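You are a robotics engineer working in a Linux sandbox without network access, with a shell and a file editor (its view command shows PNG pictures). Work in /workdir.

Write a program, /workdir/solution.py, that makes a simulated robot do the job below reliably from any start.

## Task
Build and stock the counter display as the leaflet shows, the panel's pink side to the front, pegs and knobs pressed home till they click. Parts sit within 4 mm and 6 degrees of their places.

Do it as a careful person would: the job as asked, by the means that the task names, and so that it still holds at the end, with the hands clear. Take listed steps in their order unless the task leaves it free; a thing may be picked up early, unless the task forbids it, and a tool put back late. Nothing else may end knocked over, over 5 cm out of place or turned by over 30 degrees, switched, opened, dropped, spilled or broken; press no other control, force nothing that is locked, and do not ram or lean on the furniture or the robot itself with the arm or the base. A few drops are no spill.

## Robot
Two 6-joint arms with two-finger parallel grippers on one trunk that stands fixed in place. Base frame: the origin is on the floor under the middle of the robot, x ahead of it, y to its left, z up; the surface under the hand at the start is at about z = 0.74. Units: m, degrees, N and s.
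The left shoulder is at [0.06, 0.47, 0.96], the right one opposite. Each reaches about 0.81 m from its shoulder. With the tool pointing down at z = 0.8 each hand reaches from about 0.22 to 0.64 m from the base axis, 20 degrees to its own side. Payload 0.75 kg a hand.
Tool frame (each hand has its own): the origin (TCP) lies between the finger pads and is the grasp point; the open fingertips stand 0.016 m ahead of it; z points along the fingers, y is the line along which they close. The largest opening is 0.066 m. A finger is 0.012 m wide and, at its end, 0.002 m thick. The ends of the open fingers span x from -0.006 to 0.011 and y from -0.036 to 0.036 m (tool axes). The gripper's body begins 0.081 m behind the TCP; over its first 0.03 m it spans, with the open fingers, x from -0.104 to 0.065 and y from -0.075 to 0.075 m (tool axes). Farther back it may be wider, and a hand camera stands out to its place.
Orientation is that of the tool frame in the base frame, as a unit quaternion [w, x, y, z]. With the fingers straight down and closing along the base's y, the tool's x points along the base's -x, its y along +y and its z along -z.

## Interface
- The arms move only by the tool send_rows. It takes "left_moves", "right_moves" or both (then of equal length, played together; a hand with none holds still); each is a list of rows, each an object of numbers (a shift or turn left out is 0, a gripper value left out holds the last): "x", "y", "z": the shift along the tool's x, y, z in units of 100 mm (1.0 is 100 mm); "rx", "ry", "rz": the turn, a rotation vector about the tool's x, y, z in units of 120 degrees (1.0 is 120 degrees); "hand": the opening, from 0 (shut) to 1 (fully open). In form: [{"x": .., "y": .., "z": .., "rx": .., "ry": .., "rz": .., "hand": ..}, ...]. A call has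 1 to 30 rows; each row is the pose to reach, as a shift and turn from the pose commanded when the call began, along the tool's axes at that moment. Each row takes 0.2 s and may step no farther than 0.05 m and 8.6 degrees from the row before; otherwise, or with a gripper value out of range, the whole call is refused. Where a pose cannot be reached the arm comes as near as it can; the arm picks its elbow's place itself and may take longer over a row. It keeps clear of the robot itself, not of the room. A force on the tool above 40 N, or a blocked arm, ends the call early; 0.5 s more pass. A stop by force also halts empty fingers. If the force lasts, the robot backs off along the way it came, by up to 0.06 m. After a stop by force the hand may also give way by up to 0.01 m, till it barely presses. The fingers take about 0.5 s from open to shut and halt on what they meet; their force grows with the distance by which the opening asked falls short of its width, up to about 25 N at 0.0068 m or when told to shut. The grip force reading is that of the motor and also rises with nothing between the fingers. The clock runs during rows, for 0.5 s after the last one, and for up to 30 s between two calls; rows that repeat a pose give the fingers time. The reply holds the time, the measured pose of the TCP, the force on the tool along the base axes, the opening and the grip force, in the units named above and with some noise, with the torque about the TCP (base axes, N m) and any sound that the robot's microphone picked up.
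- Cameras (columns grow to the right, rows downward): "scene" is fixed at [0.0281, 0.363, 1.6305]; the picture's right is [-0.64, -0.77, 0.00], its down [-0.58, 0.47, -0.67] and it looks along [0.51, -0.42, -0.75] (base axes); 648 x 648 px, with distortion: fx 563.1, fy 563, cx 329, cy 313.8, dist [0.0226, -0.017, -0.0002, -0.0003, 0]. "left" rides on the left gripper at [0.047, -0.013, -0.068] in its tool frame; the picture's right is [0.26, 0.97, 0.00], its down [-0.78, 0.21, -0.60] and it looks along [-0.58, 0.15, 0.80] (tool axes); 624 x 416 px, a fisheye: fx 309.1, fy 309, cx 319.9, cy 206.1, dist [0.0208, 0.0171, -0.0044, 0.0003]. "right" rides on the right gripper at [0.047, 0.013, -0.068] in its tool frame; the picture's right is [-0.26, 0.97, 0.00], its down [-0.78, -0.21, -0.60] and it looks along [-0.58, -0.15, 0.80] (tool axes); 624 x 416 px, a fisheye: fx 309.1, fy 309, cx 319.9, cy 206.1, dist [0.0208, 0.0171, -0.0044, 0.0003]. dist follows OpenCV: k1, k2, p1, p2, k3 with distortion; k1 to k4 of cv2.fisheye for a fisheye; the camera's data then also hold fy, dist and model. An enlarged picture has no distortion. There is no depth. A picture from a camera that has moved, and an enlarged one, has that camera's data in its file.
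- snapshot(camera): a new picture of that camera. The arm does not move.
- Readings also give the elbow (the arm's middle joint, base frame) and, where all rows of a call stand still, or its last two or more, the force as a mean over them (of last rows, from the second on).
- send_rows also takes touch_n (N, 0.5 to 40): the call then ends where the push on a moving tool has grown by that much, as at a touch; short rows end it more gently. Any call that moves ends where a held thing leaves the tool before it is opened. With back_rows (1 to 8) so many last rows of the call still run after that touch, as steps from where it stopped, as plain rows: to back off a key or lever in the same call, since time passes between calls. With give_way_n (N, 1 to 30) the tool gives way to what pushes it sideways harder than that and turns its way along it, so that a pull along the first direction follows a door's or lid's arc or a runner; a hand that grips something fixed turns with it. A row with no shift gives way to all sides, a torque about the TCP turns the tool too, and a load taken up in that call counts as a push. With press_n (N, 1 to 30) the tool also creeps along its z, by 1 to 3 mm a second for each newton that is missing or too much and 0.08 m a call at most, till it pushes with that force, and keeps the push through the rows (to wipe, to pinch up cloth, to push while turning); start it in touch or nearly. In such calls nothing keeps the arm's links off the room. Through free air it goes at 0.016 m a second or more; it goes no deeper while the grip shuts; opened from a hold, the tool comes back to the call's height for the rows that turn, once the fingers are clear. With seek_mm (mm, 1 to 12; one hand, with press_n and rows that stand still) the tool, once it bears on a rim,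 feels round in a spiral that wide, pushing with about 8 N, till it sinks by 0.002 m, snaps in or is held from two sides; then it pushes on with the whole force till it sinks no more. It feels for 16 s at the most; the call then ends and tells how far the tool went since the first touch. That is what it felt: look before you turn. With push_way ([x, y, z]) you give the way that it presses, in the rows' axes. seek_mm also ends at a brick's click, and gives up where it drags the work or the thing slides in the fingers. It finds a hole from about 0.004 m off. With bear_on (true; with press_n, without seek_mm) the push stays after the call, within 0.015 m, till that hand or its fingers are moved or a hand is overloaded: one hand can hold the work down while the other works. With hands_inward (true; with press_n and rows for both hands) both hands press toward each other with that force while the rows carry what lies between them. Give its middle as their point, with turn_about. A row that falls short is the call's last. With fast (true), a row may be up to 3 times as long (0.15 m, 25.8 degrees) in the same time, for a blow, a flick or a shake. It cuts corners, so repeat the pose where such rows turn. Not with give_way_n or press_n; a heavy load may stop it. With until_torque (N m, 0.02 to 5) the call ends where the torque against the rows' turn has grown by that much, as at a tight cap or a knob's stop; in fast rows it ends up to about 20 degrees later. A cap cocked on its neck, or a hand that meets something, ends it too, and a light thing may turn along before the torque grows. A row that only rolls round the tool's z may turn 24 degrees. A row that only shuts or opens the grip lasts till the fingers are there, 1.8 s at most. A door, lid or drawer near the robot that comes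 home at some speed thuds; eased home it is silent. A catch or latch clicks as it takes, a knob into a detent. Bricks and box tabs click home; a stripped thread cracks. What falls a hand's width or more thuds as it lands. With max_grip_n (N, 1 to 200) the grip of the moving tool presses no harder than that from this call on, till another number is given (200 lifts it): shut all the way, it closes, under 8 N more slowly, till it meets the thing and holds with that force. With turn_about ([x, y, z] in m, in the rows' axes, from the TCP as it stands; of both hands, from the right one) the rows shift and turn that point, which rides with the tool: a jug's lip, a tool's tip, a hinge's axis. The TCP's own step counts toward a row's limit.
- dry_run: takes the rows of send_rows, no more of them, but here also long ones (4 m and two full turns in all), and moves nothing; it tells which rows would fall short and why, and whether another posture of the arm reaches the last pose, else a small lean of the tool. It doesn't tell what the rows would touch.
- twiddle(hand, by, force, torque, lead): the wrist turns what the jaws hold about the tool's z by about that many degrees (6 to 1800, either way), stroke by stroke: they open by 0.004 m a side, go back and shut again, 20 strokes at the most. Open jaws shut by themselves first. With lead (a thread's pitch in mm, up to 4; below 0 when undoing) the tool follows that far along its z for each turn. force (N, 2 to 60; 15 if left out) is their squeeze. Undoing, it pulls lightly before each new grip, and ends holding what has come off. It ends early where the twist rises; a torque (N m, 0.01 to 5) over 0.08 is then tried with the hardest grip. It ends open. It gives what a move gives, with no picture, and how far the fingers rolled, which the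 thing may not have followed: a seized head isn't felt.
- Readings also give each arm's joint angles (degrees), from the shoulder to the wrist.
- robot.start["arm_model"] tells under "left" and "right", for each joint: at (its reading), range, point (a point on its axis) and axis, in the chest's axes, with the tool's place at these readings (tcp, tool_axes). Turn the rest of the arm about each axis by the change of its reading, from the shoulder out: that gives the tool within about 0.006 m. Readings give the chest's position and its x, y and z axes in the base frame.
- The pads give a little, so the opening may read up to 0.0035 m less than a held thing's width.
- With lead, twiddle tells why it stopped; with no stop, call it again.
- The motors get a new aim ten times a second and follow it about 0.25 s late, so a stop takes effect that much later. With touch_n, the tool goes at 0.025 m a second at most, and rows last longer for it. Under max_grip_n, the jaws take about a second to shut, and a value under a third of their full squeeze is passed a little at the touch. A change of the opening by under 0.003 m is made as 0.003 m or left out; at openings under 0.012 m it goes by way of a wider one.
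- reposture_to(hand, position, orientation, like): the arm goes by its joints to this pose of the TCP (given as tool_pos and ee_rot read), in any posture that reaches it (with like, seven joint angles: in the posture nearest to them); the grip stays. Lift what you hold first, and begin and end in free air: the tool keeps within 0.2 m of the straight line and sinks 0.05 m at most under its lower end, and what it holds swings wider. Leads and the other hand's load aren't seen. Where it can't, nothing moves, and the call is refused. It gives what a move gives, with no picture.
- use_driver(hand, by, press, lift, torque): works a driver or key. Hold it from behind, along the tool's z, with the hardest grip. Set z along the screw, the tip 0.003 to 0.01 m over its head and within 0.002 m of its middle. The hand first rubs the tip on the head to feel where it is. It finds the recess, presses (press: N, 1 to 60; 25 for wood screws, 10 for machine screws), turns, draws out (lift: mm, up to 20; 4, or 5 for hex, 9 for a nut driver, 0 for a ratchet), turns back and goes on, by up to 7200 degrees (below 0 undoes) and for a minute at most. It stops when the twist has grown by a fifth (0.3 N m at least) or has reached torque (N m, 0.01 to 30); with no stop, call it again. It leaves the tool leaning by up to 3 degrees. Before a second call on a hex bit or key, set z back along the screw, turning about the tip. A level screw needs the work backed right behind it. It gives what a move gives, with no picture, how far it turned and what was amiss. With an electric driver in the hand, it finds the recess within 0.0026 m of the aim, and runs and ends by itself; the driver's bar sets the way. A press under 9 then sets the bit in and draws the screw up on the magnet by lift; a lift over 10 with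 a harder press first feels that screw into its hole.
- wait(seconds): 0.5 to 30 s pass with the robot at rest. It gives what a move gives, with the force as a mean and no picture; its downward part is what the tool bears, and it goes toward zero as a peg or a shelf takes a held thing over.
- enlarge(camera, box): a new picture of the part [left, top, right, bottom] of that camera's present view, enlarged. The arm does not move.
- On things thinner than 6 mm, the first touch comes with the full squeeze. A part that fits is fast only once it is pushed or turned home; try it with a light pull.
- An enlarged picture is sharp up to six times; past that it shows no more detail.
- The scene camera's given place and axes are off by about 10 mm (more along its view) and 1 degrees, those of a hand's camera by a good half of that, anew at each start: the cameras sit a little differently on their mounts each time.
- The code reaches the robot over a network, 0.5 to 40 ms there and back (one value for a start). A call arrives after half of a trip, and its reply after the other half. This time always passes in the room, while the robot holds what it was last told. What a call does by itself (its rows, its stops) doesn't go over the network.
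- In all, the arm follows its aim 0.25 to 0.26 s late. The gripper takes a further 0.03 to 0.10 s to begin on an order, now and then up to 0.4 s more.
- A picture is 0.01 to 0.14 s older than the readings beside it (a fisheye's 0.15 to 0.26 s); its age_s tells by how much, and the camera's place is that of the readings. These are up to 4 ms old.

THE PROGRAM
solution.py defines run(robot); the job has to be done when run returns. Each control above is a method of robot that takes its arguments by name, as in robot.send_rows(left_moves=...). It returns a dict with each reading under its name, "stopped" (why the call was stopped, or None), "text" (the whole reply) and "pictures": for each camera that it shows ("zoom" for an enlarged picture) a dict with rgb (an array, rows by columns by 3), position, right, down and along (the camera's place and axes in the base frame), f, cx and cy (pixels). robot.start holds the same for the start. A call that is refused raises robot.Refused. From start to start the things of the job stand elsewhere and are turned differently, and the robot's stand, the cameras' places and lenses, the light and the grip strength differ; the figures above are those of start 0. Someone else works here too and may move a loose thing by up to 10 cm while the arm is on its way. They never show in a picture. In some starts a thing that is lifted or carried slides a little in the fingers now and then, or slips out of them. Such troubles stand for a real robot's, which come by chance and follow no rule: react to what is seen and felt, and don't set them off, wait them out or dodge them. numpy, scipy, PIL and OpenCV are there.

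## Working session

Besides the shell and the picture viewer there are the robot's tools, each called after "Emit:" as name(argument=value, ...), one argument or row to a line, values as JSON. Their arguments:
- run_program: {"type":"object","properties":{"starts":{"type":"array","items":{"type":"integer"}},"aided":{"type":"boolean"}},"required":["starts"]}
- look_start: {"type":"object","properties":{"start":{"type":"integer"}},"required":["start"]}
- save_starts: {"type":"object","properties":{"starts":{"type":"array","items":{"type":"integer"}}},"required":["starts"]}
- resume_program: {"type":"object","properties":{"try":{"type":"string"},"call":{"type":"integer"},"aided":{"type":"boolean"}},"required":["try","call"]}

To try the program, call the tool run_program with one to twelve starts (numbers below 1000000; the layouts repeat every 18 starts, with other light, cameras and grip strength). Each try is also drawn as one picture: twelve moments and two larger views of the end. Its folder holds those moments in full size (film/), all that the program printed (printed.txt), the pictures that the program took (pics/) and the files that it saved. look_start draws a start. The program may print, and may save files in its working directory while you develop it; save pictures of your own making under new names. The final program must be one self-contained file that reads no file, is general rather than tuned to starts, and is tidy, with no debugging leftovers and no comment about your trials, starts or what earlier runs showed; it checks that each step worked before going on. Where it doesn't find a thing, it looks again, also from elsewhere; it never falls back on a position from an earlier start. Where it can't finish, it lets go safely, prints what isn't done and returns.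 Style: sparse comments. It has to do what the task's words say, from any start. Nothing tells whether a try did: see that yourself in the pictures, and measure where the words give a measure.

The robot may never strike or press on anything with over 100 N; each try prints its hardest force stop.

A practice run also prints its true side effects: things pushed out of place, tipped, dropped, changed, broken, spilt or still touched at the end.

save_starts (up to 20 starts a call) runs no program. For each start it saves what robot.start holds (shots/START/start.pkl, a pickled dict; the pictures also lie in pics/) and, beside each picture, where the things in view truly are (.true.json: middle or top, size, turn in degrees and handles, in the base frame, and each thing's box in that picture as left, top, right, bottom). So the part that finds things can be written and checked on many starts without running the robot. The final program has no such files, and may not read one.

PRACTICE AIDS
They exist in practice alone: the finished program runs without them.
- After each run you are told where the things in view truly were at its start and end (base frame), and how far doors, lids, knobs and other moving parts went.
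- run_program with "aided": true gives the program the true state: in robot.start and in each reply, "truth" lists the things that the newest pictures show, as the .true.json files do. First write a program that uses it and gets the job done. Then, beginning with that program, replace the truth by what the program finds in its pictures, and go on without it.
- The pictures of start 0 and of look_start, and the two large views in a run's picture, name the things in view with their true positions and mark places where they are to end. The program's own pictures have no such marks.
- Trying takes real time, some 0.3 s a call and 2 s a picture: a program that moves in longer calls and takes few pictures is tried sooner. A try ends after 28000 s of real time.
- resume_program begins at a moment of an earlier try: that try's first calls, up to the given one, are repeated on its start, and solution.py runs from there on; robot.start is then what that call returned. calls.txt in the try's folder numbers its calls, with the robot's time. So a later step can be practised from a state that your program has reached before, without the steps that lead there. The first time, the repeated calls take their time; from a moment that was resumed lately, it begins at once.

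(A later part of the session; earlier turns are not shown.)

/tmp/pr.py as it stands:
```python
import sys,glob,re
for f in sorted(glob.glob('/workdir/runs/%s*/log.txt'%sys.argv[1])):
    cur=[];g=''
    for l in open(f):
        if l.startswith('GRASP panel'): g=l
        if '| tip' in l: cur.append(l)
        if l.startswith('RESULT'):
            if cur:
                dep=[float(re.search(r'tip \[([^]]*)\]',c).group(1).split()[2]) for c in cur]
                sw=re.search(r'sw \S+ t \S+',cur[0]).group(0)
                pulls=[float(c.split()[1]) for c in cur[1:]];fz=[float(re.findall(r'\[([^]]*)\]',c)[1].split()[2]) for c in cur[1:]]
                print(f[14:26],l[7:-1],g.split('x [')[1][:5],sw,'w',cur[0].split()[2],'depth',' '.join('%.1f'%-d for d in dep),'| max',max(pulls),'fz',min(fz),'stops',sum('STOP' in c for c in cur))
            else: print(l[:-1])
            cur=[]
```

```bash
cd /workdir; cat src/12_build.py
```

```text
# ---------------------------------------------------------------- building the display

SLOT_DEPTH, SLOT_SWING = 0.014, 0.8 * DEG / MM
TRIES = 8


def post_grasps():
    """Grasps from either side of a post, and a bonus for low ones across the plain faces."""
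    height, tilt = grid(np.arange(-150, -9, 20), np.arange(-70, 71, 10) * DEG).T
    grasps, bonus = [], []
    for closing, along, lead, toll in ((Y, X, 3, 0), (X, Y, 7, 0.3)):
        ways = np.outer(np.sin(tilt), along) - np.outer(np.cos(tilt), Z)
        points = 3.85 * X + np.outer(height, Z) + np.outer(lead * np.sign(tilt), along)
        grasps.append(pinches(points * MM, closing, ways))
        bonus.append(np.tile(-4 * MM * height - toll, 2))
    return np.concatenate(grasps), np.concatenate(bonus)


def sheet_grasps(places, depth, most):
    """Pinches on a sheet's top edge. Where the sheet is too far away, the fingers lean across it and it swings
    in line with them as it leaves its rack. Gives the grasps before and after that, and their bonus."""
    u, tilt, swing = grid(places, np.arange(-44, 45, 4) * DEG, np.arange(0, most + 1, 1.5) * DEG).T
    ways = np.outer(np.sin(tilt), X) - np.outer(np.cos(tilt), Z)
    tips = (np.outer(u, X) - depth * Z) * MM
    held = pinches(tips, Y, ways)
    wedge = 5 * np.cos(swing) + (depth / np.cos(tilt) + 5 * abs(np.tan(tilt))) * np.sin(swing)
    closings = np.outer(np.cos(swing), Y) - np.sin(swing)[:, None] * ways
    taken = pinches(tips + (wedge[:, None] / 2 * closings - 2.5 * Y) * MM, closings,
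                    np.cos(swing)[:, None] * ways + np.outer(np.sin(swing), Y))
    return taken, held, np.tile(-15 * swing - tilt ** 2 - 0.02 * abs(u), 2)


def footing(sheet, top):
    """The upright frame at the foot of a sheet, whose own frame lies at `top` from there."""
    return standing(*apply(sheet, -top[:3, 3]), bearing(sheet[:3, 0]))


def peg_grasps(lean):
    """Fingers across the middle of the rod, where they fit between the rails of its rack."""
    tilt, roll = grid(np.arange(-10, 31, 5) * DEG, np.arange(-16, 17, 8) * DEG).T
    ways = np.outer(np.sin(tilt), Z) - np.outer(np.cos(tilt), Y)
    grasps = pinches((np.outer(3.0 * np.tan(tilt), Z) - (0, 3.0, 23.4)) * MM, X, ways)
    return pose(rotation=spin(2, np.tile(roll, 2))) @ grasps, np.tile(-3 * (tilt - lean) ** 2 - 4 * roll ** 2, 2)


def brace_poses(u):
    """Shut fingertips against the panel's back near a hole, and a bonus for those nearest to it."""
    aside, lean, back, roll = grid((-48, -36, -24, -14, 0, 14, 24), np.arange(30, 81, 10) * DEG,
                                   np.arange(12, 50, 6) * DEG, np.arange(0, 360, 22.5) * DEG).T
    ways = np.cos(back)[:, None] * (np.outer(np.sin(lean), X) - np.outer(np.cos(lean), Z)) - np.outer(np.sin(back), Y)
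    tips = np.outer(u + aside, X) + 2.5 * Y - np.outer(HOLE_DROP + 13 * (aside == 0), Z)
    poses = frame(tips * MM, ways, Y) @ pose(rotation=spin(2, roll)) @ pose(-TIP)
    fingers = np.vstack([FINGER, FINGER * [1, -1, 1, 1]])
    pierced = panel_shape().box((u - 5, u + 5), (0, 5.5), (-HOLE_DROP - 5, 5 - HOLE_DROP))
    sunk = fingers[:, 3] - pierced.distance(apply(poses, fingers[:, :3]))
    at_tip = sunk[:, fingers[:, 2] > 0.01].max(1)
    fair = sunk.max(1) < at_tip + 0.0003
    return shifted(poses, np.outer(at_tip, Y))[fair], -0.012 * abs(aside[fair])


def card_grasps():
    """Pinches on a card's faces, beside its hole."""
    side, tilt = grid((-1, 1), np.arange(-10, 56, 5) * DEG).T
    ways = -np.outer(side * np.sin(tilt), X) - np.outer(np.cos(tilt), Z)
    return pinches((np.outer(side, 16 * X) + 3 * Z) * MM, Y, ways), np.tile(-tilt ** 2, 2)


def round_hold(part):
    """The grasps by which a tub or a knob can be put in its place, the opening for them, and its thickness."""
    return (round_grasps(-18, 0, 50), *TUB[:2]) if part.kind == "tub" else (round_grasps(-1.5, 4, 100), *KNOB[:2])


def from_height(height, toward=np.zeros(3)):
    """Rates the directions to a camera by their rise, and by how they agree with another one."""
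    return lambda ways: ways @ toward - 6 * (ways[:, 2] - height) ** 2


class Builder(Fitter):
    """The steps of the leaflet."""

    def take_stock(self):
        self.survey()
        self.tell_ends(self.pegs, (0, 0, -23), Y, PEG_DOUBT)
        self.tell_ends(self.posts, (TENON_X, 0, 0), Z, POST_DOUBT)
        for parts in (self.posts, self.pegs, self.knobs):
            parts.sort(key=lambda part: -part.position[1])
        for part in self.things:
            part.origin = part.pose

    def fit_of(self, part):
        """Where and how a part goes into the display."""
        if part in self.posts:
            side = (-1, 1)[self.posts.index(part)]
            seat = pose((side * (SOCKET_U + TENON_X), SOCKET_V, POST_HEIGHT), spin(2, np.pi * (side > 0)))
            return Fit(part, [self.base], seat, -Z, TENON_LENGTH, 3.5, (TENON_X, 0, -POST_HEIGHT - TENON_LENGTH))
        if part in self.pegs:
            seat = frame((HOLES[self.pegs.index(part)], -2.5, -HOLE_DROP), Y, Z)
            return Fit(part, [self.panel], seat, Y, STUB, -2.5, (0, 0, STUB),
                       rolls=range(-60, 61, 15), sway=0.004, capture=0.0012)
        if part in self.cards:
            hosts = [self.panel, self.pegs[self.cards.index(part)]]
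            return Hook(part, hosts, pose(-CARD_OUT * Y), Y, PEG_LENGTH - CARD_OUT, 9, (0, 0, 0), sway=0.002)
        if part in self.knobs:
            return Fit(part, [self.posts[self.knobs.index(part)]], pose(KNOB_FLAT * Z), -Z, DOWEL, 1.5,
                       (0, 0, -KNOB_FLAT), rolls=range(0, 360, 20), sway=0.001, capture=0.0032)
        if part in self.tubs:
            seat = pose((WELLS[self.tubs.index(part)], WELL_V, TUB_HEIGHT - WELL_DEPTH))
            return Fit(part, [self.base], seat, -Z, WELL_DEPTH, 4, (0, 0, -TUB_HEIGHT), rolls=range(0, 360, 20))
        bottom, height = (0, PANEL_HEIGHT) if part is self.panel else (PANEL_HEIGHT, HEADER_HEIGHT)
        return Grooves(part, [*self.posts, self.base], pose((0, 0, bottom + height - POST_HEIGHT)), -Z,
                       POST_HEIGHT - bottom, 4.5, (-136, 0, -height), (136, 0, -height), spare=0.012, capture=0.007)

    def haunts(self, part):
        fit = self.fit_of(part)
        places = super().haunts(part) + [fit.home] * bool(norm(fit.home[:2, 3] - part.position[:2]) < 0.08)
        if part in (self.panel, self.header):
            top = pose(-fit.points[0, 2] * Z)
            places += [footing(part.origin, top) @ turn(lean * DEG * X) @ top for lean in (-6, 6)]
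        return places

    def handy(self, part):
        """Whether a tub or a knob will be easy to take to its place when the display stands."""
        before, (grasps, opening, _) = self.belief.save(), round_hold(part)
        try:
            for other in (*self.posts, self.panel, *self.pegs, *self.cards, self.header):
                other.put(self.fit_of(other).home, variances(0, 0), self.base)
            with hidden([body for body in self.loose_parts() if body is not part]):
                self.choose(part, grasps, steepness(part, grasps), opening, 0.045 * Z, *self.fit_of(part).span(0.03),
                            least=-1.5 - part.pose[2, 2])
            return True
        except NoHold:
            return False
        finally:
            self.belief.restore(before)

    def make_ready(self):
        """Moves the tubs and knobs that would be hard to get at later."""
        for part in self.loose_parts():
            for moves in range(4):
                self.orient(part)
                if moves and part.pose[2, 2] > 0.9 or self.handy(part):
                    break
                with contextlib.suppress(NoHold):
                    self.set_aside(part)

    def stand_post(self, post):
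        fit = self.fit_of(post)
        arm = self.fetch(fit, *post_grasps(), 0.038, 0.023, 0.07, 0.054, level(2, 0.7, 0.5, 0.5))
        fit.spare = 0.012
        self.present(arm, fit, 0.05, from_height(0.5))
        self.enter(arm, fit, 0.8 * MM)
        self.drive(arm, fit, (1, 4, 8))
        self.leave(arm, fit)

    def draw_out(self, arm, foot, most):
        """Pulls a sheet up and along its slot. As the slot lets it lean further, the wrist draws its top back, so
        that it is nearly in line with the fingers when it comes free. The outstretched elbow stays as it is."""
        start, name = arm.tool.pose, arm.load.name
        swings = pose(TIP) @ pose(rotation=spin(0, np.arange(-30, 30, 0.1) * DEG)) @ pose(-TIP)
        along = -0.9 * (start[:3, 2] @ foot[:3, 0]) * foot[:3, 0]
        upright, height, rise, lean, stalls = start, 0.0, 0.0, 0.0, 0
        while stalls < 45:
            before, rise = rise, (apply(arm.tool.pose, TIP) - apply(upright, TIP))[2]
            if rise > (3.4 if arm.width < 0.0055 else 5) * SLOT_DEPTH:
                return
            if rise < before + 0.001 and height > rise + 0.008:
                lean, stalls = max(0, lean - DEG), stalls + 1
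            else:
                lean = np.clip(SLOT_SWING * (rise - 0.004), lean, min(lean + 3.5 * DEG, most))
            height = min(height + (0.002 if rise < 1.3 * SLOT_DEPTH else 0.007), rise + 0.028)
            upright = foot @ turn(lean * X) @ inv(foot) @ start
            q = arm.solve(shifted(upright @ swings, rise * Z + min(rise + 0.002, SLOT_DEPTH) * along))[0]
            q = q[abs(q[:, 2] - arm.joints[2]).argmin()]
            way = np.sign(q - arm.joints) * (abs(q - arm.joints) > HARDLY)
            q[2], way[1:3] = arm.joints[2], (-1, -0.55)
            pull = 1.0 + 450 * (height - rise)
            self.send(arm, [arm.rest(q) + way * arm.play(q) + arm.give(q, pull * Z)])
            print("  > pull", round(pull, 1), round(lean / DEG, 1), fmt((apply(arm.tool.pose, TIP) - apply(start, TIP)) / MM), arm.width, fmt(arm.wrench[:3], 0))
            self.check_hold(arm)
        self.line(arm, start, 0.006)
        self.release(arm)
        raise Trouble(f"the {name} did not come up")

    def tip_back(self, sheet, top):
        """Hooks a sheet that leans away by the nearer end of its top edge, and draws it towards the robot."""
        grasps, _, bonus = sheet_grasps((-110, 110), 16, 45)
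        arm, grasp, _ = self.choose_with_room(sheet, grasps, bonus, 0.05, -0.03 * sheet.pose[:3, 1])
        self.approach(arm, sheet, grasp, 0.05, level(2, 0.5, 0.3, 0.5), None, 2 * MM)
        self.grip(arm, 0.02)
        foot = footing(sheet.pose, top)
        goal = foot @ turn(5 * DEG * X) @ top
        self.line(arm, shifted(arm.tool.pose, (goal - sheet.pose)[:3, 3] - 0.004 * foot[:3, 1]), 0.006)
        self.release(arm)
        sheet.put(goal, variances((2, 1, 1), (3, 0.2, 0.5)), about=foot)
        if self.sight(arm.camera, sheet) < 0.5:
            raise Lost(sheet)
        print("  > tipped", offset(footing(sheet.pose, top), sheet.pose)[3] / DEG)

    def take_sheet(self, sheet, fit):
        """Pinches a sheet so that it leans a little towards the robot, and draws it out of its rack."""
        taken, held, bonus = sheet_grasps((-20, -10, 0, 10, 20), 11.5, 45)
        top, opening = pose(-fit.points[0, 2] * Z), 0.05
        rest, most = (3 * DEG, 11 * DEG) if sheet is self.panel else (1 * DEG, 0)
        for _ in range(3):
            foot = footing(sheet.pose, top)
            near = foot @ turn(rest * X) @ top
            if (sheet.pose - near)[:3, 3] @ foot[:3, 1] < 0.006:
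                break
            self.tip_back(sheet, top)
        else:
            raise Trouble(f"the {sheet.name} leans away")
        arm, grasp, k = self.choose_with_room(sheet, inv(sheet.pose) @ near @ taken, bonus, opening,
                                              0.03 * Z - 0.2 * top[2, 3] * foot[:3, 1], *fit.span(0.04), held)
        self.approach(arm, sheet, grasp, opening, level(2, 0.5, 0.3, 0.5), None, 1.3 * MM)
        self.clasp(arm, sheet, grasp, 0.005, 0.025)
        self.draw_out(arm, foot, most)
        sheet.local = inv(held[k])
        self.shake(arm, 2, 3)
        self.report(fit, "taken")

    def slide_sheet(self, sheet):
        fit = self.fit_of(sheet)
        if not (self.holder(sheet) or fit.engaged()):
            self.take_sheet(sheet, fit)
        _, grasps, bonus = sheet_grasps((-20, 0, 20), 11.5, 0)
        arm = self.fetch(fit, grasps, bonus, 0.02, 0.005, 0.05, 0.026, variances(1, 0.5))
        fit.spare *= 2.5
        self.present(arm, fit, 0.026, from_height(0.35, -self.base.pose[:3, 1]), 0.2, 0.3)
        self.enter(arm, fit, 1.0 * MM)
        self.drive(arm, fit, (1, 3, 6), 2 * MM)
        self.leave(arm, fit, 0.02)

    def right_panel(self):
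        """Notes that the panel, left alone, stands upright again."""
        foot = self.base.pose @ pose(SOCKET_V * MM * Y)
        self.panel.put(foot @ pose(PANEL_HEIGHT * MM * Z), variances((1, 0.4, 0.2), (0.5, 0.1, 0.2)),
                       self.base, foot)

    def best_brace(self, arm, poses, bonus):
        """Of the poses behind the panel, the one that suits an arm best, and its score."""
        tools = self.panel.pose @ poses
        hover = shifted(backed(tools, STAND_OFF), 0.008 * self.panel.pose[:3, 1])
        palms = self.panel.shape.distance(apply(poses, arm.palm[:, :3])) - arm.palm[:, 3]
        score = self.fitness(arm, np.stack([hover, tools], 1), 0, [self.panel, self.other(arm).load],
                             np.where(palms.min(1) > 0.012, bonus, -np.inf), 300, False)
        return poses[score.argmax()], score.max()

    def brace(self, arm, poses, bonus):
        """Sets the shut fingertips against the back of the panel."""
        grasp, score = self.best_brace(arm, poses, bonus)
        if np.isinf(score):
            raise NoWay("no way to hold against the peg")
        print("GRASP brace", fmt(apply(grasp, TIP) / MM), fmt(grasp[:3, 2], 2), round(score, 2))
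        self.travel(arm, backed(self.panel.pose @ shifted(grasp, 0.008 * Y), STAND_OFF), hand=0)
        for distance in (STAND_OFF, 0.018):
            self.line(arm, backed(self.panel.pose @ shifted(grasp, 0.008 * Y), distance))
            self.sight(arm.camera, self.panel)
        self.line(arm, self.panel.pose @ shifted(grasp, 0.006 * Y), 0.008)
        self.ease(arm, self.panel.pose @ shifted(grasp, 0.003 * Y))
        self.ease(arm, self.panel.pose @ grasp, 0.002, -2 * self.panel.pose[:3, 1], 0)
        print("  > braced", twist(offset(self.panel.pose @ grasp @ pose(TIP), arm.tool.pose @ pose(TIP))), fmt(arm.joints / DEG, 0))

    def plant_peg(self, peg):
        fit, u = self.fit_of(peg), HOLES[self.pegs.index(peg)]
        grasps = peg_grasps((22 if u == HOLES[-1] else 10) * DEG)
        arm = self.fetch(fit, *grasps, 0.024, 0.010, 0.03, 0.02, variances((1.5, 0.7, 2.5), (0.7, 2, 0)), 0.04,
                         np.outer((1.2, -1.2, 2.4, -2.4), MM * Z))
        other, braces, now, scores = self.other(arm), brace_poses(u), arm.joints, []
        for arm.joints in arm.solve(fit.span(0)[0] @ inv(peg.local))[0]:
            scores.append(self.best_brace(other, *braces)[1])
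        arm.joints = now
        self.present(arm, fit, 0.02, from_height(0.25, self.base.pose[:3, :3] @ (-2, -2, 0)), bonus=np.array(scores))
        self.enter(arm, fit, 0.6 * MM)
        self.brace(other, *braces)
        leads = [fit.frame()[:3, :3] @ (1.4 * MM * way) for way in (0 * X, X, -X, Z, -Z)]
        while not self.press(arm, fit, 22, other) and leads:
            self.peck(arm, fit, leads.pop(0), 0.5 * MM, fit.sway)
        self.line(other, backed(shifted(other.tool.pose, 0.008 * fit.forward), STAND_OFF))
        self.right_panel()
        if not fit.clicked:
            raise Trouble("the peg does not click")
        self.leave(arm, fit, eyes=[arm, other])

    def hang_card(self, card):
        fit = self.fit_of(card)
        arm = self.fetch(fit, *card_grasps(), 0.017, 0.002, 0.035, 0.02, level(1.5, 2, 2, 0.5), 0.05)
        self.present(arm, fit, 0.02, from_height(0.25, self.base.pose[:3, :3] @ (-1.5, -2.5, 0)))
        self.enter(arm, fit, 0.9 * MM)
        for _ in range(5):
            self.ease(arm, fit.tool(-fit.depth))
            self.disturb(arm, fit, 0.4, 0.7)
            self.compare(arm, fit, 0.05)
            if abs(fit.short()) < 1.0 * MM:
                break
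        fit.seat[2, 3] -= CARD_SAG * MM
        self.ease(arm, fit.tool(-fit.depth))
        self.right_panel()
        self.leave(arm, fit, 0.012)

    def fetch_round(self, fit):
        """Takes a tub or a knob up, first turning it over if no grasp suits both it and its place."""
        part, (grasps, opening, thickness) = fit.part, round_hold(fit.part)
        for _ in range(4):
            self.orient(part)
            with contextlib.suppress(NoHold):
                bonus = steepness(part, grasps)
                return self.fetch(fit, grasps, bonus, opening, thickness, 0.045, 0.03, variances(2, 0), 0.04)
            self.set_aside(part)
        raise Trouble(f"the {part.name} can't be brought the right way up")

    def cap_post(self, knob):
        fit = self.fit_of(knob)
        arm = self.fetch_round(fit)
        self.present(arm, fit, 0.02, from_height(0.1), 0.12, 0.24)
        self.enter(arm, fit, 0.8 * MM)
        self.press(arm, fit, 30)
        if not fit.clicked:
            raise Trouble("the knob does not click")
        self.leave(arm, fit)

    def place_tub(self, tub):
        fit = self.fit_of(tub)
        arm = self.fetch_round(fit)
        self.present(arm, fit, 0.02, from_height(0.5, -self.base.pose[:3, 1]), 0.14, 0.28)
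        self.enter(arm, fit, 0.9 * MM)
        self.drive(arm, fit, (1, 3), 3 * MM)
        self.leave(arm, fit)

    def mount(self, method, part):
        """Does a part's step, unless the part slipped away at it and has been found at its place."""
        fit = self.fit_of(part)
        if fit.seated() and not self.holder(part) and part not in self.pegs + self.knobs:
            fit.note(fit.home)
        else:
            method(part)

    def steps(self):
        """Each step's name and method. A part is named by its list and number, since the first step sorts them."""
        def on(method, parts, k=0):
            return lambda: self.mount(method, parts[k])

        return [("finding the parts", self.take_stock), ("placing the base", self.bring_base),
                ("making ready", self.make_ready),
                ("right post", on(self.stand_post, self.posts, 1)), ("left post", on(self.stand_post, self.posts)),
                ("panel", on(self.slide_sheet, [self.panel])),
                *((f"peg {k + 1}", on(self.plant_peg, self.pegs, k)) for k in range(4)),
                *((card.name, on(self.hang_card, [card])) for card in self.cards),
                ("header", on(self.slide_sheet, [self.header])),
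                ("left knob", on(self.cap_post, self.knobs)), ("right knob", on(self.cap_post, self.knobs, 1)),
                *((tub.name, on(self.place_tub, [tub])) for tub in self.tubs),
                ("last look", self.inspect), ("drawing back", self.withdraw)]

    def inspect(self):
        """Looks the finished display over from the front, and tells of any part that isn't at its place."""
        middle, shares = apply(self.base.pose, (0, 0.02, 0.09)), {}
        for arm in self.arms:
            self.park(self.other(arm))
            side = unit(self.base.pose[:3, :3] @ (-0.5 * arm.sign, -1, 0.9))
            self.travel(arm, self.vantage(arm, middle, lambda ways: 6 * ways @ side, 0.24, 0.34), hand=OPENING)
            for shot in (self.shoot(arm.camera), self.shoot(arm.camera, middle + 0.07 * arm.sign * Y, 0.11)):
                for part in (self.base, *self.mounted()):
                    if found := self.study(shot, part, 0.4):
                        shares[part] = max(shares.get(part, 0), found[0])
        print("  > last", [round(share, 2) for share in shares.values()])
        for part, share in shares.items():
            if share < 0.4:
                print(f"the {part.name} is not seen at its place")

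    def withdraw(self):
        for arm in self.arms:
            self.park(arm)

    def recover(self, regrasp):
        """Draws the load out of any fit, finds what is lost, and brings the base back if it has been moved."""
        for arm in self.arms:
            with contextlib.suppress(Lost):
                self.check_hold(arm)
            if arm.load and arm.way_out is not None:
                self.line(arm, arm.way_out, 0.006)
            arm.way_out = None
            if regrasp and arm.load and arm.load.kind in ("peg", "knob", "tub"):
                self.lay_down(arm)
        for body in self.things:
            if body.lost and body.origin is not None:
                self.search(body)
        if self.base_brought and not self.base_placed(1.3):
            self.withdraw()
            with contextlib.suppress(NoHold):
                self.bring_base()

    def persist(self, step):
        """Does a step, and sets things right and tries again where it goes wrong."""
        self.daring = 0
        for attempt in range(TRIES):
            try:
                if attempt:
                    self.recover(attempt % 3 == 0)
                return step()
            except (Trouble, self.robot.Refused) as trouble:
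                print(trouble)
                self.daring = min(self.daring + isinstance(trouble, NoWay), 4)
                if isinstance(trouble, NoHold) and attempt % 3 == 1:
                    trouble.body.lost = True
        raise Trouble(f"given up after {TRIES} tries")

    def let_go(self):
        """Puts down what the hands hold, and draws them back."""
        self.daring = 2
        for arm in self.arms:
            with contextlib.suppress(Trouble, self.robot.Refused):
                if arm.load and arm.way_out is not None:
                    self.line(arm, arm.way_out, 0.006)
                if arm.load:
                    self.lay_down(arm)
        for arm in self.arms:
            with contextlib.suppress(Trouble, self.robot.Refused):
                if arm.load:
                    self.release(arm)
                self.park(arm)


def run(robot):
    builder = Builder(robot)
    steps = builder.steps()
    for done, (_, step) in enumerate(steps):
        try:
            builder.persist(step)
        except Trouble as trouble:
            builder.let_go()
            print(f"Stopped ({trouble}). Not done:", ", ".join(name for name, _ in steps[done:]))
            return
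    print("All steps of the leaflet are done.")
```

```bash
cd /workdir; cat src/09_handling.py
```

```text
# ---------------------------------------------------------------- handling

TIP = np.array([0.0037, 0, 0.016])  # the middle between the fingertips, in the tool frame
STAND_OFF = 0.045


def pinches(points, closings, ways):
    """Tool poses with the fingertips at the points, closing along the given lines and pointing the given ways."""
    poses = frame(points, ways, closings)
    return np.concatenate([poses, poses @ turn(np.pi * Z)]) @ pose(-TIP)


def leaning(azimuths, tilts):
    return heading(azimuths) * np.sin(tilts)[:, None] - Z * np.cos(tilts)[:, None]


def backed(poses, distance):
    return poses @ pose(-distance * Z)


class Handler(Finder):
    """Takes parts up and sets them down."""

    def comfort(self, arm, stations):
        """Rates sets of tool poses by the arm's postures; -inf where it can't go through them."""
        q, slack = arm.solve(stations)
        smooth = abs(np.diff(q, axis=1)).max((1, 2), initial=0) < 1.2
        lowest = (stations[..., 2, :3] @ arm.palm[:, :3].T - arm.palm[:, 3]).min(-1) + stations[..., 2, 3]
        stretched = np.maximum(75 * DEG - q[..., 2].min(1), 0)
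        score = 2 * np.minimum(slack.min(1), 0.3) - 2 * stretched ** 2 - 10 * np.maximum(stretched - 42 * DEG, 0)
        return np.where((slack.min(1) > 0.02 - 0.015 * self.daring) & smooth & (lowest.min(1) > TABLE), score, -np.inf)

    def fitness(self, arm, stations, width, skip, bonus, most=150, alone=True):
        """Rates sets of tool poses by their comfort and room; -inf where any pose of a set is no good."""
        score = bonus + self.comfort(arm, stations)
        rated = np.full(len(score), -np.inf)
        order = np.argsort(-score)[:np.isfinite(score).sum()]
        for some in np.array_split(order, np.arange(most, len(order), most))[:8]:
            if len(some):
                q = arm.solve(stations[some])[0].reshape(-1, 6)
                room = self.clearance(arm, q, width, None, skip, alone).reshape(len(some), -1).min(1)
                room += self.daring * MM
                rated[some] = np.where(room > 0.0015, score[some] - 0.004 / np.clip(room, 1e-4, 0.02), -np.inf)
            if np.isfinite(rated).sum() > most / 3:
                break
        return rated

    def pick_stations(self, body, grasps, lift):
        tools = body.pose @ grasps
        return np.stack([backed(tools, STAND_OFF), backed(tools, STAND_OFF / 2), tools, shifted(tools, lift)], -3)

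    def place_stations(self, tools, hover):
        return np.stack([shifted(tools, hover), tools, backed(tools, STAND_OFF / 2), backed(tools, STAND_OFF)], -3)

    def choose(self, body, grasps, bonus, opening, lift, targets=None, hover=None, held=None, least=-np.inf):
        """The arm and grasp (with its number) that suit both where a part is and one of the poses it may be given."""
        best, held = (least, None, None, None), grasps if held is None else held
        picks = self.pick_stations(body, grasps, lift)
        for arm in (arm for arm in self.arms if not arm.load):
            score, hand = bonus, arm.hand_beads(opening)[::3]
            for poses, beads, room in ((held, arm.palm, 0.005), (backed(grasps, STAND_OFF), hand, 0.012)):
                gaps = body.shape.distance(apply(poses, beads[:, :3])) - beads[:, 3]
                score = np.where(gaps.min(1) > room, score, -np.inf)
            if targets is not None:
                fair = np.flatnonzero(np.isfinite(score + self.comfort(arm, picks)))
                stations = self.place_stations(targets[:, None] @ held[fair], hover)
                swing = abs(arm.solve(stations[:, :, 0])[0] - arm.solve(picks[fair, -1])[0])[..., 3:].sum(-1)
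                rated = self.fitness(arm, stations.reshape(-1, *stations.shape[2:]), opening, [body],
                                     (score[fair] - 0.06 * swing).ravel(), 400)
                score[fair] = rated.reshape(swing.shape).max(0)
            score = self.fitness(arm, picks, opening, [body], score)
            best = max(best, (score.max(), arm, grasps[score.argmax()], score.argmax()), key=lambda choice: choice[0])
        if best[1] is None:
            raise NoHold(body)
        print("GRASP", body.name, best[1].side, fmt(apply(best[2], TIP) / MM), "z", fmt(best[2][:3, 2], 2), "x", fmt(best[2][:3, 0], 2), round(best[0], 2))
        return best[1:]

    def make_way(self, arm, goal):
        """Parks the other arm if it stands near where this one is going."""
        other = self.other(arm)
        mine = arm.beads(np.linspace(arm.joints, arm.solve(goal)[0], 4)[1:])[0].reshape(-1, 3)
        if cdist(mine, other.beads(other.joints)[0]).min() < 0.14:
            self.park(other)

    def sight(self, camera, body):
        """Looks at a body. Returns the share of its edges that the picture bears out."""
        found = self.study(self.shoot(camera), body, 0.42)
        return found[0] if found else 0.0

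    def approach(self, arm, body, grasp, opening, doubt, radius=None, tolerance=1 * MM):
        """Brings the open fingers round a part, having looked at it from close by."""
        arm.opening, shares = opening, []

        def look(least):
            shot = self.shoot(arm.camera, radius and apply(body.pose @ grasp, TIP), radius)
            found = self.spot(shot, body, [least, doubt + variances(4, 0), doubt + variances(8, 0)], None, 0.42, 0.68)
            shares.append(found[0] if found else 0.0)
            if shares[-1] < 0.15 or len(shares) > 1 and max(shares) < 0.48:
                raise Lost(body)

        edge_on = body in self.cards and body.pose[2, 2] > 0.9
        self.make_way(arm, body.pose @ grasp)
        self.travel(arm, body.pose @ shifted(backed(grasp, STAND_OFF), -0.04 * Y * edge_on), hand=opening)
        look(doubt)
        if edge_on:
            self.line(arm, backed(body.pose @ grasp, STAND_OFF))
        self.line(arm, backed(body.pose @ grasp, 0.022))
        self.settle(arm, backed(body.pose @ grasp, 0.022), TIP, 1.5 * tolerance, 1.5 * DEG, 3, arm.tool.pose[:3, 2])
        look(0.1 * doubt)
        self.line(arm, body.pose @ grasp, 0.008)
        if self.settle(arm, body.pose @ grasp, TIP, tolerance, 1.0 * DEG, 5) > 3 * tolerance:
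            print("  > again", body.name, twist(offset(body.pose @ grasp @ pose(TIP), arm.tool.pose @ pose(TIP))), fmt(arm.joints / DEG, 0))
            self.line(arm, backed(body.pose @ grasp, 0.022))
            self.line(arm, body.pose @ grasp, 0.008)
            self.settle(arm, body.pose @ grasp, TIP, tolerance, 1.0 * DEG, 1)
        print("  > at", body.name, twist(offset(body.pose @ grasp @ pose(TIP), arm.tool.pose @ pose(TIP))), fmt(arm.joints / DEG, 0))

    def clasp(self, arm, body, grasp, thickness, more=0.003, play=2.0, gropes=()):
        """Shuts the fingers on a part, which then rides with the tool. Where they catch on something beside
        the part, they try again with each of the shifts in `gropes`."""
        for shift in (*gropes, None):
            self.send(arm, [arm.rest(arm.joints) + arm.give(arm.joints, -Z)], 0)
            if shift is None or arm.width < thickness + more:
                break
            print("  > grope", arm.width, shift)
            self.grip(arm, arm.opening)
            self.settle(arm, body.pose @ shifted(grasp, shift), TIP, 0.6 * MM, 1.0 * DEG, 5)
        if not thickness - 0.0042 < arm.width < thickness + more or arm.width < 0.0004:
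            self.release(arm)
            raise Trouble(f"the fingers missed the {body.name}")
        body.attach(arm.tool)
        body.local = shifted(body.local, -apply(body.local @ grasp, TIP)[1] * Y)
        body.loosen(variances(np.array([0.5, 0.3, 0.5]) * play, play), arm.tool.pose @ pose(TIP))
        arm.load, arm.held_width = body, min(arm.width, thickness)

    def release(self, arm, doubt=variances(1.0, 1.0), opening=None):
        """Opens the fingers and draws them straight back."""
        body, arm.load = arm.load, None
        if body:
            body.attach(None)
            body.loosen(doubt)
        self.grip(arm, opening or arm.opening)
        self.line(arm, backed(arm.tool.pose, STAND_OFF))

    def best_target(self, arm, targets, hover, bonus=0.0):
        """Of the poses that the load may be given, the one that suits the arm best."""
        stations = self.place_stations(targets @ inv(arm.load.local), hover)
        score = self.fitness(arm, stations, min(arm.opening, arm.width + 0.016), [arm.load], bonus)
        if np.isinf(score.max()):
            raise NoWay(f"no way to set the {arm.load.name} down")
        return targets[score.argmax()]

    def lift(self, arm, way):
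        """Draws the load straight out of its place. Rocks it where it sticks, and puts it back if that is no help."""
        start, name, along = arm.tool.pose, arm.load.name, unit(way)
        rocks = np.vstack([0 * Z] + [size * ring_of(along, 4)[[0, 2, 1, 3]] for size in (0.0015, 0.003, 0.004, 0.002)])
        stuck, gone = 0, 0.0
        while stuck < len(rocks):
            if gone < (0.03 if stuck else 0.012):
                pull = min(1 + 2 * stuck, 11) * along
                self.ease(arm, shifted(start, (gone + 0.007) * along + rocks[stuck]), 0.003, pull, 0)
            else:
                self.line(arm, shifted(start, way), 0.008)
            self.check_hold(arm)
            before, gone = gone, (arm.tool.pose - start)[:3, 3] @ along
            print("  > lift", stuck, fmt((arm.tool.pose - start)[:3, 3] / MM))
            if gone > norm(way) - 0.012:
                return
            stuck += gone < before + 0.0015
        self.line(arm, start, 0.006)
        self.release(arm, variances(2, 1))
        raise Trouble(f"the {name} did not come up")

    def set_down(self, arm, target):
        """Lowers the load to a pose on the table till it bears on it, and lets go."""
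        goal = target @ inv(arm.load.local)
        self.make_way(arm, goal)
        self.travel(arm, shifted(goal, 0.04 * Z))
        self.line(arm, shifted(goal, 0.011 * Z))
        self.check_hold(arm)
        for _ in range(7):
            height = arm.tool.position[2]
            self.ease(arm, shifted(goal, (height - 0.003 - goal[2, 3]) * Z), force=-1.5 * Z, learn=0)
            if arm.tool.position[2] > height - 0.001 and height < goal[2, 3] + 0.009:
                break
        arm.load.shape = BALL if arm.load in self.knobs else arm.load.shape
        self.release(arm, variances(2, 1 if arm.load in self.tubs else 5))
```

```bash
cd /workdir; cat dev/dry.py; cat dev/harness.py; cat dev/x_draw.py; cat /tmp/pl.py; python3 /tmp/pr.py 087; python3 /tmp/pr.py 086
```

```text
from d9 import *
from harness import fmt,twist,reshape,where
import traceback,lib
def dry(cls):
    class Dry(cls):
        rows=0;calls=0;pics=0;worst=9
        def send(s,arm,commands,hand=None,**o):
            s.calls+=1;s.rows+=len(commands)
            if hand is not None: arm.width=hand if hand>0 else getattr(s,'_thick',.01)
            return True
        def follow(s,arm,path,*a,**k):
            cls.follow(s,arm,path,*a,**k);arm.drift*=0;arm.joints=np.array(path[-1]);arm.command=arm.flange(arm.rest(arm.joints));return True
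        def ease(s,arm,goal,*a,**k): arm.joints=arm.solve(goal)[0];s.calls+=1;return True
        def press(s,*a): return True
        def resume(s,arm): arm.calls=0
        def settle(s,arm,goal,*a,**k): arm.joints=arm.solve(goal)[0];return True
        def shoot(s,camera,target=None,radius=None): s.pics+=1;return Shot(None,camera,s.arms)
        def study(s,shot,body,least=.5): return .9,100
        def clasp(s,arm,body,grasp,thickness,*a,**k): s._thick=thickness;return cls.clasp(s,arm,body,grasp,thickness,*a,**k)
    return Dry
def dry_world(k,cls):
    w=world(k,dry(cls));reshape(w);lib.print=lambda *a,**k:None
    for a in w.arms: a.joints=a.solve(aim((0.27,0.45*a.sign,1.07),0,5*DEG))[0]
    return w
def cp(name,cls):
    job,n=pickle.load(open('/workdir/runs/'+name+'.pkl','rb'));job.__class__=dry(cls);reshape(job)
    lib.print=lambda *a,**k:print(*a) if str(a[0]).startswith(('GRASP','no ','the ')) else None
    return job
class _R:
    class Refused(Exception): pass
_dw,_cp=dry_world,cp
def dry_world(k,cls):
    w=_dw(k,cls);w.robot=_R;return w
def cp(name,cls):
    w=_cp(name,cls);w.robot=_R;return w
from lib import *
import lib,os,traceback
from log import Logged
def fmt(v,k=1): return '['+' '.join('%.*f'%(k,x) for x in np.ravel(v))+']'
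def twist(t): return fmt(t[:3]/MM)+fmt(t[3:]/DEG)
lib.fmt=fmt;lib.twist=twist
def dev(cls):
    class Dev(cls):
        quiet=False
        def identify(s,*a,**k):
            s.quiet=True
            try: return cls.identify(s,*a,**k)
            finally: s.quiet=False
        def survey(s):
            s.kept=[]
            try: return cls.survey(s)
            finally:
                if not os.path.exists('sv.pkl'): pickle.dump((s.robot.start,[None,None]+s.kept),open('sv.pkl','wb'))
                s.kept=None
        def picture(s,camera,*a):
            p=cls.picture(s,camera,*a)
            if getattr(s,'kept',None) is not None and len(s.kept)<10: s.kept.append((camera.name,p,Shot(None,None,s.arms).stance))
            return p
        def find_all(s,shots):
            cls.find_all(s,shots)
            if any(b.lost for b in s.things): s.robot.note('missing:',[b.name for b in s.things if b.lost])
        def send(s,arm,commands,hand=None,**o):
            import inspect
            q0,c0=arm.joints,arm.refine(arm.joints,arm.command);r=cls.send(s,arm,commands,hand,**o)
            with open('moves.pkl','ab') as f: pickle.dump((s.robot.n+s.robot.before,arm.side,[x.function for x in inspect.stack(0)[1:4]],q0,c0,np.array(commands),arm.joints,arm.weight(arm.joints),r,arm.load and arm.load.name,arm.drift,arm.stick),f)
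            return r
        def study(s,shot,body,least=.5):
            if s.quiet: return cls.study(s,shot,body,least)
            before=inv(shot.camera.pose)@body.pose;got=[];old=lib.match
            def spy(*a):
                r=old(*a);got.append(r);return r
            lib.match=spy
            try: r=cls.study(s,shot,body,least)
            finally: lib.match=old
            n=s.robot.n+s.robot.before;os.makedirs('ov',exist_ok=True)
            if not hasattr(shot,'im'): shot.im=(np.clip(shot.view.rgb,0,1)[...,::-1]**.8*255).astype(np.uint8).copy();shot.name='ov/%04d_%03d_%s.jpg'%(n,len(os.listdir('ov')),shot.camera.name[0])
            if got and got[0]:
                sg=got[0][5];k=shot.view.focal[0]/sg.view.focal[0]
                for u,g in zip((sg.pixels+.5)*k-.5,sg.good):
                    cv2.circle(shot.im,(int(round(u[0])),int(round(u[1]))),1,(0,255,0) if g>.4 else (0,0,255),-1)
                s.robot.note('   see',shot.name[3:-4],body.name,'%.2f %d'%r,twist(got[0][4]))
            else: s.robot.note('   see',shot.name[3:-4],body.name,'out of sight')
            cv2.imwrite(shot.name,shot.im,[cv2.IMWRITE_JPEG_QUALITY,92]);return r
    return Dev
def checkpoint(job,name):
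    r=job.robot;job.robot=None;c=job.__class__;job.__class__=Finder
    for k,v in job.lenses.items():
        v.rgb=v.hsv=v.likeness=v.colour=None
    with open(name+'.pkl','wb') as f: pickle.dump((job,r.n+r.before),f)
    job.robot=r;job.__class__=c;r.note('CHECKPOINT',name,r.n+r.before)
def reshape(job):
    fresh={'base':base_shape,'panel':panel_shape,'header':header_shape,'post':post_shape,'peg':peg_shape,'knob':knob_shape if job.knobs[0].parent else ball_shape}
    for b in job.things:
        kind=b.name.split()[-1]
        ball=b.shape.roughness>.0007
        b.shape=(BALL if ball else knob_shape()) if kind=='knob' else fresh[kind]() if kind in fresh else (card_shape if kind=='card' else tub_shape)(b.name.split()[0]);b.beads=b.shape.beads()
    for b in job.things+job.fixtures: b.kind=b.name.split()[-1]
    job.base_brought=job.base_brought or job.base_placed(1.3)
    for b in job.things:
        if not hasattr(b,'origin'): b.origin,b.lost=b.pose,False
    for a in job.arms:
        a.palm=palm_beads(a.sign)
        for k,v in (('stick',np.zeros(6)),('way_out',None),('opening',.04),('held_width',a.width)):
            if not hasattr(a,k): setattr(a,k,v)
    for b in job.fixtures: b.shape.shiny=False
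    for b,n in zip(job.fixtures,('sheet rack','post rack','card rack','peg rack','knob rack')):
        if b.name=='rack': b.name=n
        if b.name=='peg rack': b.shape=rack_shape(84,13,12)
    if job.panel.parent is None and job.panel.position[0]>.7 and abs(job.panel.pose[0,2]+.03)>.03:
        h=job.header.pose;job.panel.put(standing(*apply(h,(0,.053,0))[:2],h[2,3]-.05,bearing(h[:3,0]))@turn(2*DEG*X)@pose(.132*Z),level(1,.3,.5,.5),job.header);job.panel.attach(None)
    if hasattr(job,'prepare'): job.prepare()
def begin(robot,cls,resume=None):
    robot=Logged(robot);lib.print=robot.note;cls=dev(cls)
    if resume is None: return cls(robot)
    job,n=pickle.load(open('/workdir/runs/'+resume+'.pkl','rb'));job.__class__=cls;job.robot=robot;robot.before=n;robot.n=0
    reshape(job);return job
def where(job,bodies=None):
    print(' '.join('%s%s'%(b.name[:5],np.round(b.position,3).tolist()) for b in bodies or job.things).replace(', ',','))
def gather(job,arm,target,dirs,radii,bodies,out,near=.11,far=.2):
    for d in dirs:
        d=unit(d)
        try: job.travel(arm,job.vantage(arm,[target],lambda ways:8*ways@d,near,far,skip=bodies),hand=OPENING)
        except Trouble as e: print(e);continue
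        for r in radii:
            p=job.picture(arm.camera,None if r is None else target,r)
            out.append((p,job.gains[arm.side],[inv(arm.camera.pose)@b.pose for b in bodies],arm.camera.pose))
    return out

def which(robot,names):
    """the checkpoint whose joints are those of this start"""
    def far(n):
        job=pickle.load(open('/workdir/runs/'+n+'.pkl','rb'))[0]
        return sum(abs(np.delete(robot.start[a.side+'_joint angles'],2)*DEG*a.mirror-a.joints).sum() for a in job.arms)
    return min(names,key=far)
def steps(job,todo):
    for name,f,*a in todo:
        name=name.replace(' ','');job.robot.note('STEP',name,'t=%s'%job.robot.last.get('t'),time.strftime('%H:%M:%S'))
        try: job.persist(f,*a)
        except Exception:
            job.robot.note(traceback.format_exc());print('FAILED',name,traceback.format_exc().splitlines()[-1]);return False
        checkpoint(job,name)
    return True
def remaining(job,after):
    todo=job.steps();return todo[[t[0].replace(' ','') for t in todo].index(after.split('/')[-1])+1:]
def peeking(w):
    def tr(name):
        p=w.robot.snapshot(camera='scene');return str([[v for k,v in t.items() if k in('centre','yaw','tilt','foot_top_z')] for t in p.get('truth',[]) if name in t['name']])
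    w.__class__.peek=lambda s,name:tr(name)
import sys,os,re; sys.path.insert(0,'/workdir/dev')
from harness import *
_sg=lib.sheet_grasps
def sg(*a):
    t,h,b=_sg(*a);return t,h,b-3*(abs(h[:,0,2])>0.6)-(len(a[0])>2)*(3*(h[:,0,0]>0)+200*abs(apply(h,TIP)[:,0]))
lib.sheet_grasps=sg
def run(robot):
    k=int(re.search(r'start(\d+)',os.getcwd()).group(1))
    class B(Builder):
        spoiled=True
        def draw_out(self,arm,*a):
            if self.spoiled and arm.load.name=='panel':
                self.spoiled=False
                part=arm.load;p0=part.pose;self.grip(arm,.03);arm.load=None;part.attach(None)
                q=arm.solve(shifted(arm.tool.pose@turn(np.array([0,0,0.])),0.012*X))[0]
                up=pose(apply(arm.tool.pose,TIP))@turn(-9*DEG*Y)@pose(-apply(arm.tool.pose,TIP))@arm.tool.pose
                self.line(arm,shifted(up,np.array([.027,0,-.002])),.005)
                self.line(arm,backed(arm.tool.pose,.045))
                raise Lost(part)
            Builder.draw_out(self,arm,*a)
    w=begin(robot,B);lib.TRIES=5
    def first():
        w.survey()
        for p in w.things: p.origin=p.pose
    def drop(sheet):
        def f():
            fit=w.fit_of(sheet);fit.span=lambda d:(None,None);fit.aside=lambda:np.zeros(3);fit.engaged=lambda:False
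            w.take_sheet(sheet,fit)
            arm=w.holder(sheet)
            w.line(arm,shifted(arm.tool.pose,0.03*Z-0.02*X))
            w.travel(arm,aim((0.22,0.72,1.05),0,0))
            sheet.attach(None);arm.load=None;w.grip(arm,.05);sheet.known=False;sheet.origin=None;w.things.remove(sheet)
        return f
    print(steps(w,[('survey',first),('p',drop(w.panel)),('h',drop(w.header))]))
import glob,re,sys,numpy as np
rows=[]
for f in sorted(glob.glob('/workdir/runs/%s_start*/log.txt'%sys.argv[1])):
    L=open(f).read().splitlines();cur=None
    for i,l in enumerate(L):
        if l.startswith('GRASP panel') or l.startswith('GRASP header'):
            v=re.findall(r'\[([^]]*)\]',l);z=[float(x) for x in v[1].split()]
            cur=dict(roll=v[2].split()[0]+' u'+v[0].split()[0],f=f[14:26],k=l.split()[1],sw=np.degrees(np.arcsin(z[1])),tilt=np.degrees(np.arctan2(z[0],-z[2])),n=0,mx=0,g=0,w0=None,stops=0,x=[],out='?');rows.append(cur)
        elif cur and '> pull' in l:
            p=l.split();cur['n']+=1;cur['mx']=max(cur['mx'],float(p[2]))
            v=re.findall(r'\[([^]]*)\]',l);d=[float(x) for x in v[0].split()]
            w=float(l.split(']')[1].split()[0]);cur['w0']=cur['w0'] or w;cur['w1']=w
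            if d[2]<12: cur['x'].append(d[0])
            m=re.search(r' g([\d.]+)',L[i-1])
            if m: cur['g']=max(cur['g'],float(m.group(1)))
            cur['stops']+='stopped' in L[i-1]
        elif cur and '> taken' in l: cur['out']='ok';cur=None
        elif cur and l.startswith('the '): cur['out']=l[:32];cur=None
for k in ('header','panel'):
    for r in sorted([r for r in rows if r['k']==k and r['n']],key=lambda r:r['g']):
        print(r['f'],k[0],r['roll'],'g%4.1f sw%3.0f tilt%3.0f n%3d max%5.1f st%2d w %.1f %.1f x %.1f %.1f'%(r['g'],r['sw'],r['tilt'],r['n'],r['mx'],r['stops'],r['w0']*1e3,r['w1']*1e3,(r['x'] or [0])[0],(r['x'] or [0])[-1]),r['out'] if r['out']!='ok' else '')
087_start125 {'d': 15} 13 -0.81 sw 32.0 t 35.6 w 13.0 depth 10.2 7.5 7.2 7.2 6.9 6.6 6.5 6.4 6.5 6.2 6.4 6.3 6.3 5.9 | max 8.1 fz -10.0 stops 3
087_start125 {'d': 15, 't': 20} 10 -0.91 sw 32.6 t 21.2 w 12.2 depth 11.2 10.5 10.1 9.8 9.6 9.6 9.5 9.4 9.4 9.0 8.7 | max 7.8 fz -11.0 stops 1
087_start125 {'d': 18} 9 -0.81 sw 30.4 t 38.4 w 13.9 depth 10.7 6.7 6.6 6.7 6.7 6.6 6.6 6.5 6.4 6.1 | max 6.7 fz -10.0 stops 2
RESULT {'d': 15, 't': 28} trouble the panel is not where it was
RESULT {'d': 15} trouble the panel is not where it was
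RESULT {'d': 15, 't': 20} trouble the panel is not where it was
RESULT {'d': 18} trouble the panel is not where it was
RESULT {'d': 15, 't': 28} trouble the panel is not where it was
086_start125 {} 9 -0.81 sw 30.2 t 35.5 w 10.9 depth 7.8 7.7 7.3 7.1 7.0 6.6 6.2 6.1 6.0 5.9 | max 5.4 fz -10.0 stops 1
086_start125 {} 13 -0.81 sw 32.1 t 33.2 w 11.2 depth 8.1 7.8 7.4 7.2 7.1 6.8 6.7 6.6 6.3 6.0 5.8 5.6 5.8 5.6 | max 9.0 fz -12.0 stops 1
086_start125 {} 8 -0.81 sw 30.9 t 34.2 w 10.9 depth 7.8 7.6 7.2 6.7 6.5 6.2 6.0 5.8 5.8 | max 4.1 fz -9.0 stops 0
086_start125 {} 11 -0.81 sw 32.4 t 33.1 w 11.2 depth 8.0 7.5 6.9 6.5 6.2 6.2 6.3 6.1 6.0 5.9 6.0 5.4 | max 6.3 fz -11.0 stops 1
086_start125 {} 8 -0.81 sw 32.3 t 33.7 w 11.4 depth 8.1 7.5 6.9 6.9 7.1 7.1 7.0 6.9 6.5 | max 3.6 fz -10.0 stops 0
086_start125 {} slip -0.81 sw 32.7 t 32.9 w 11.2 depth 8.0 7.6 7.3 7.0 6.9 6.8 6.7 6.1 6.1 5.9 5.9 | max 7.3 fz -10.0 stops 4
```

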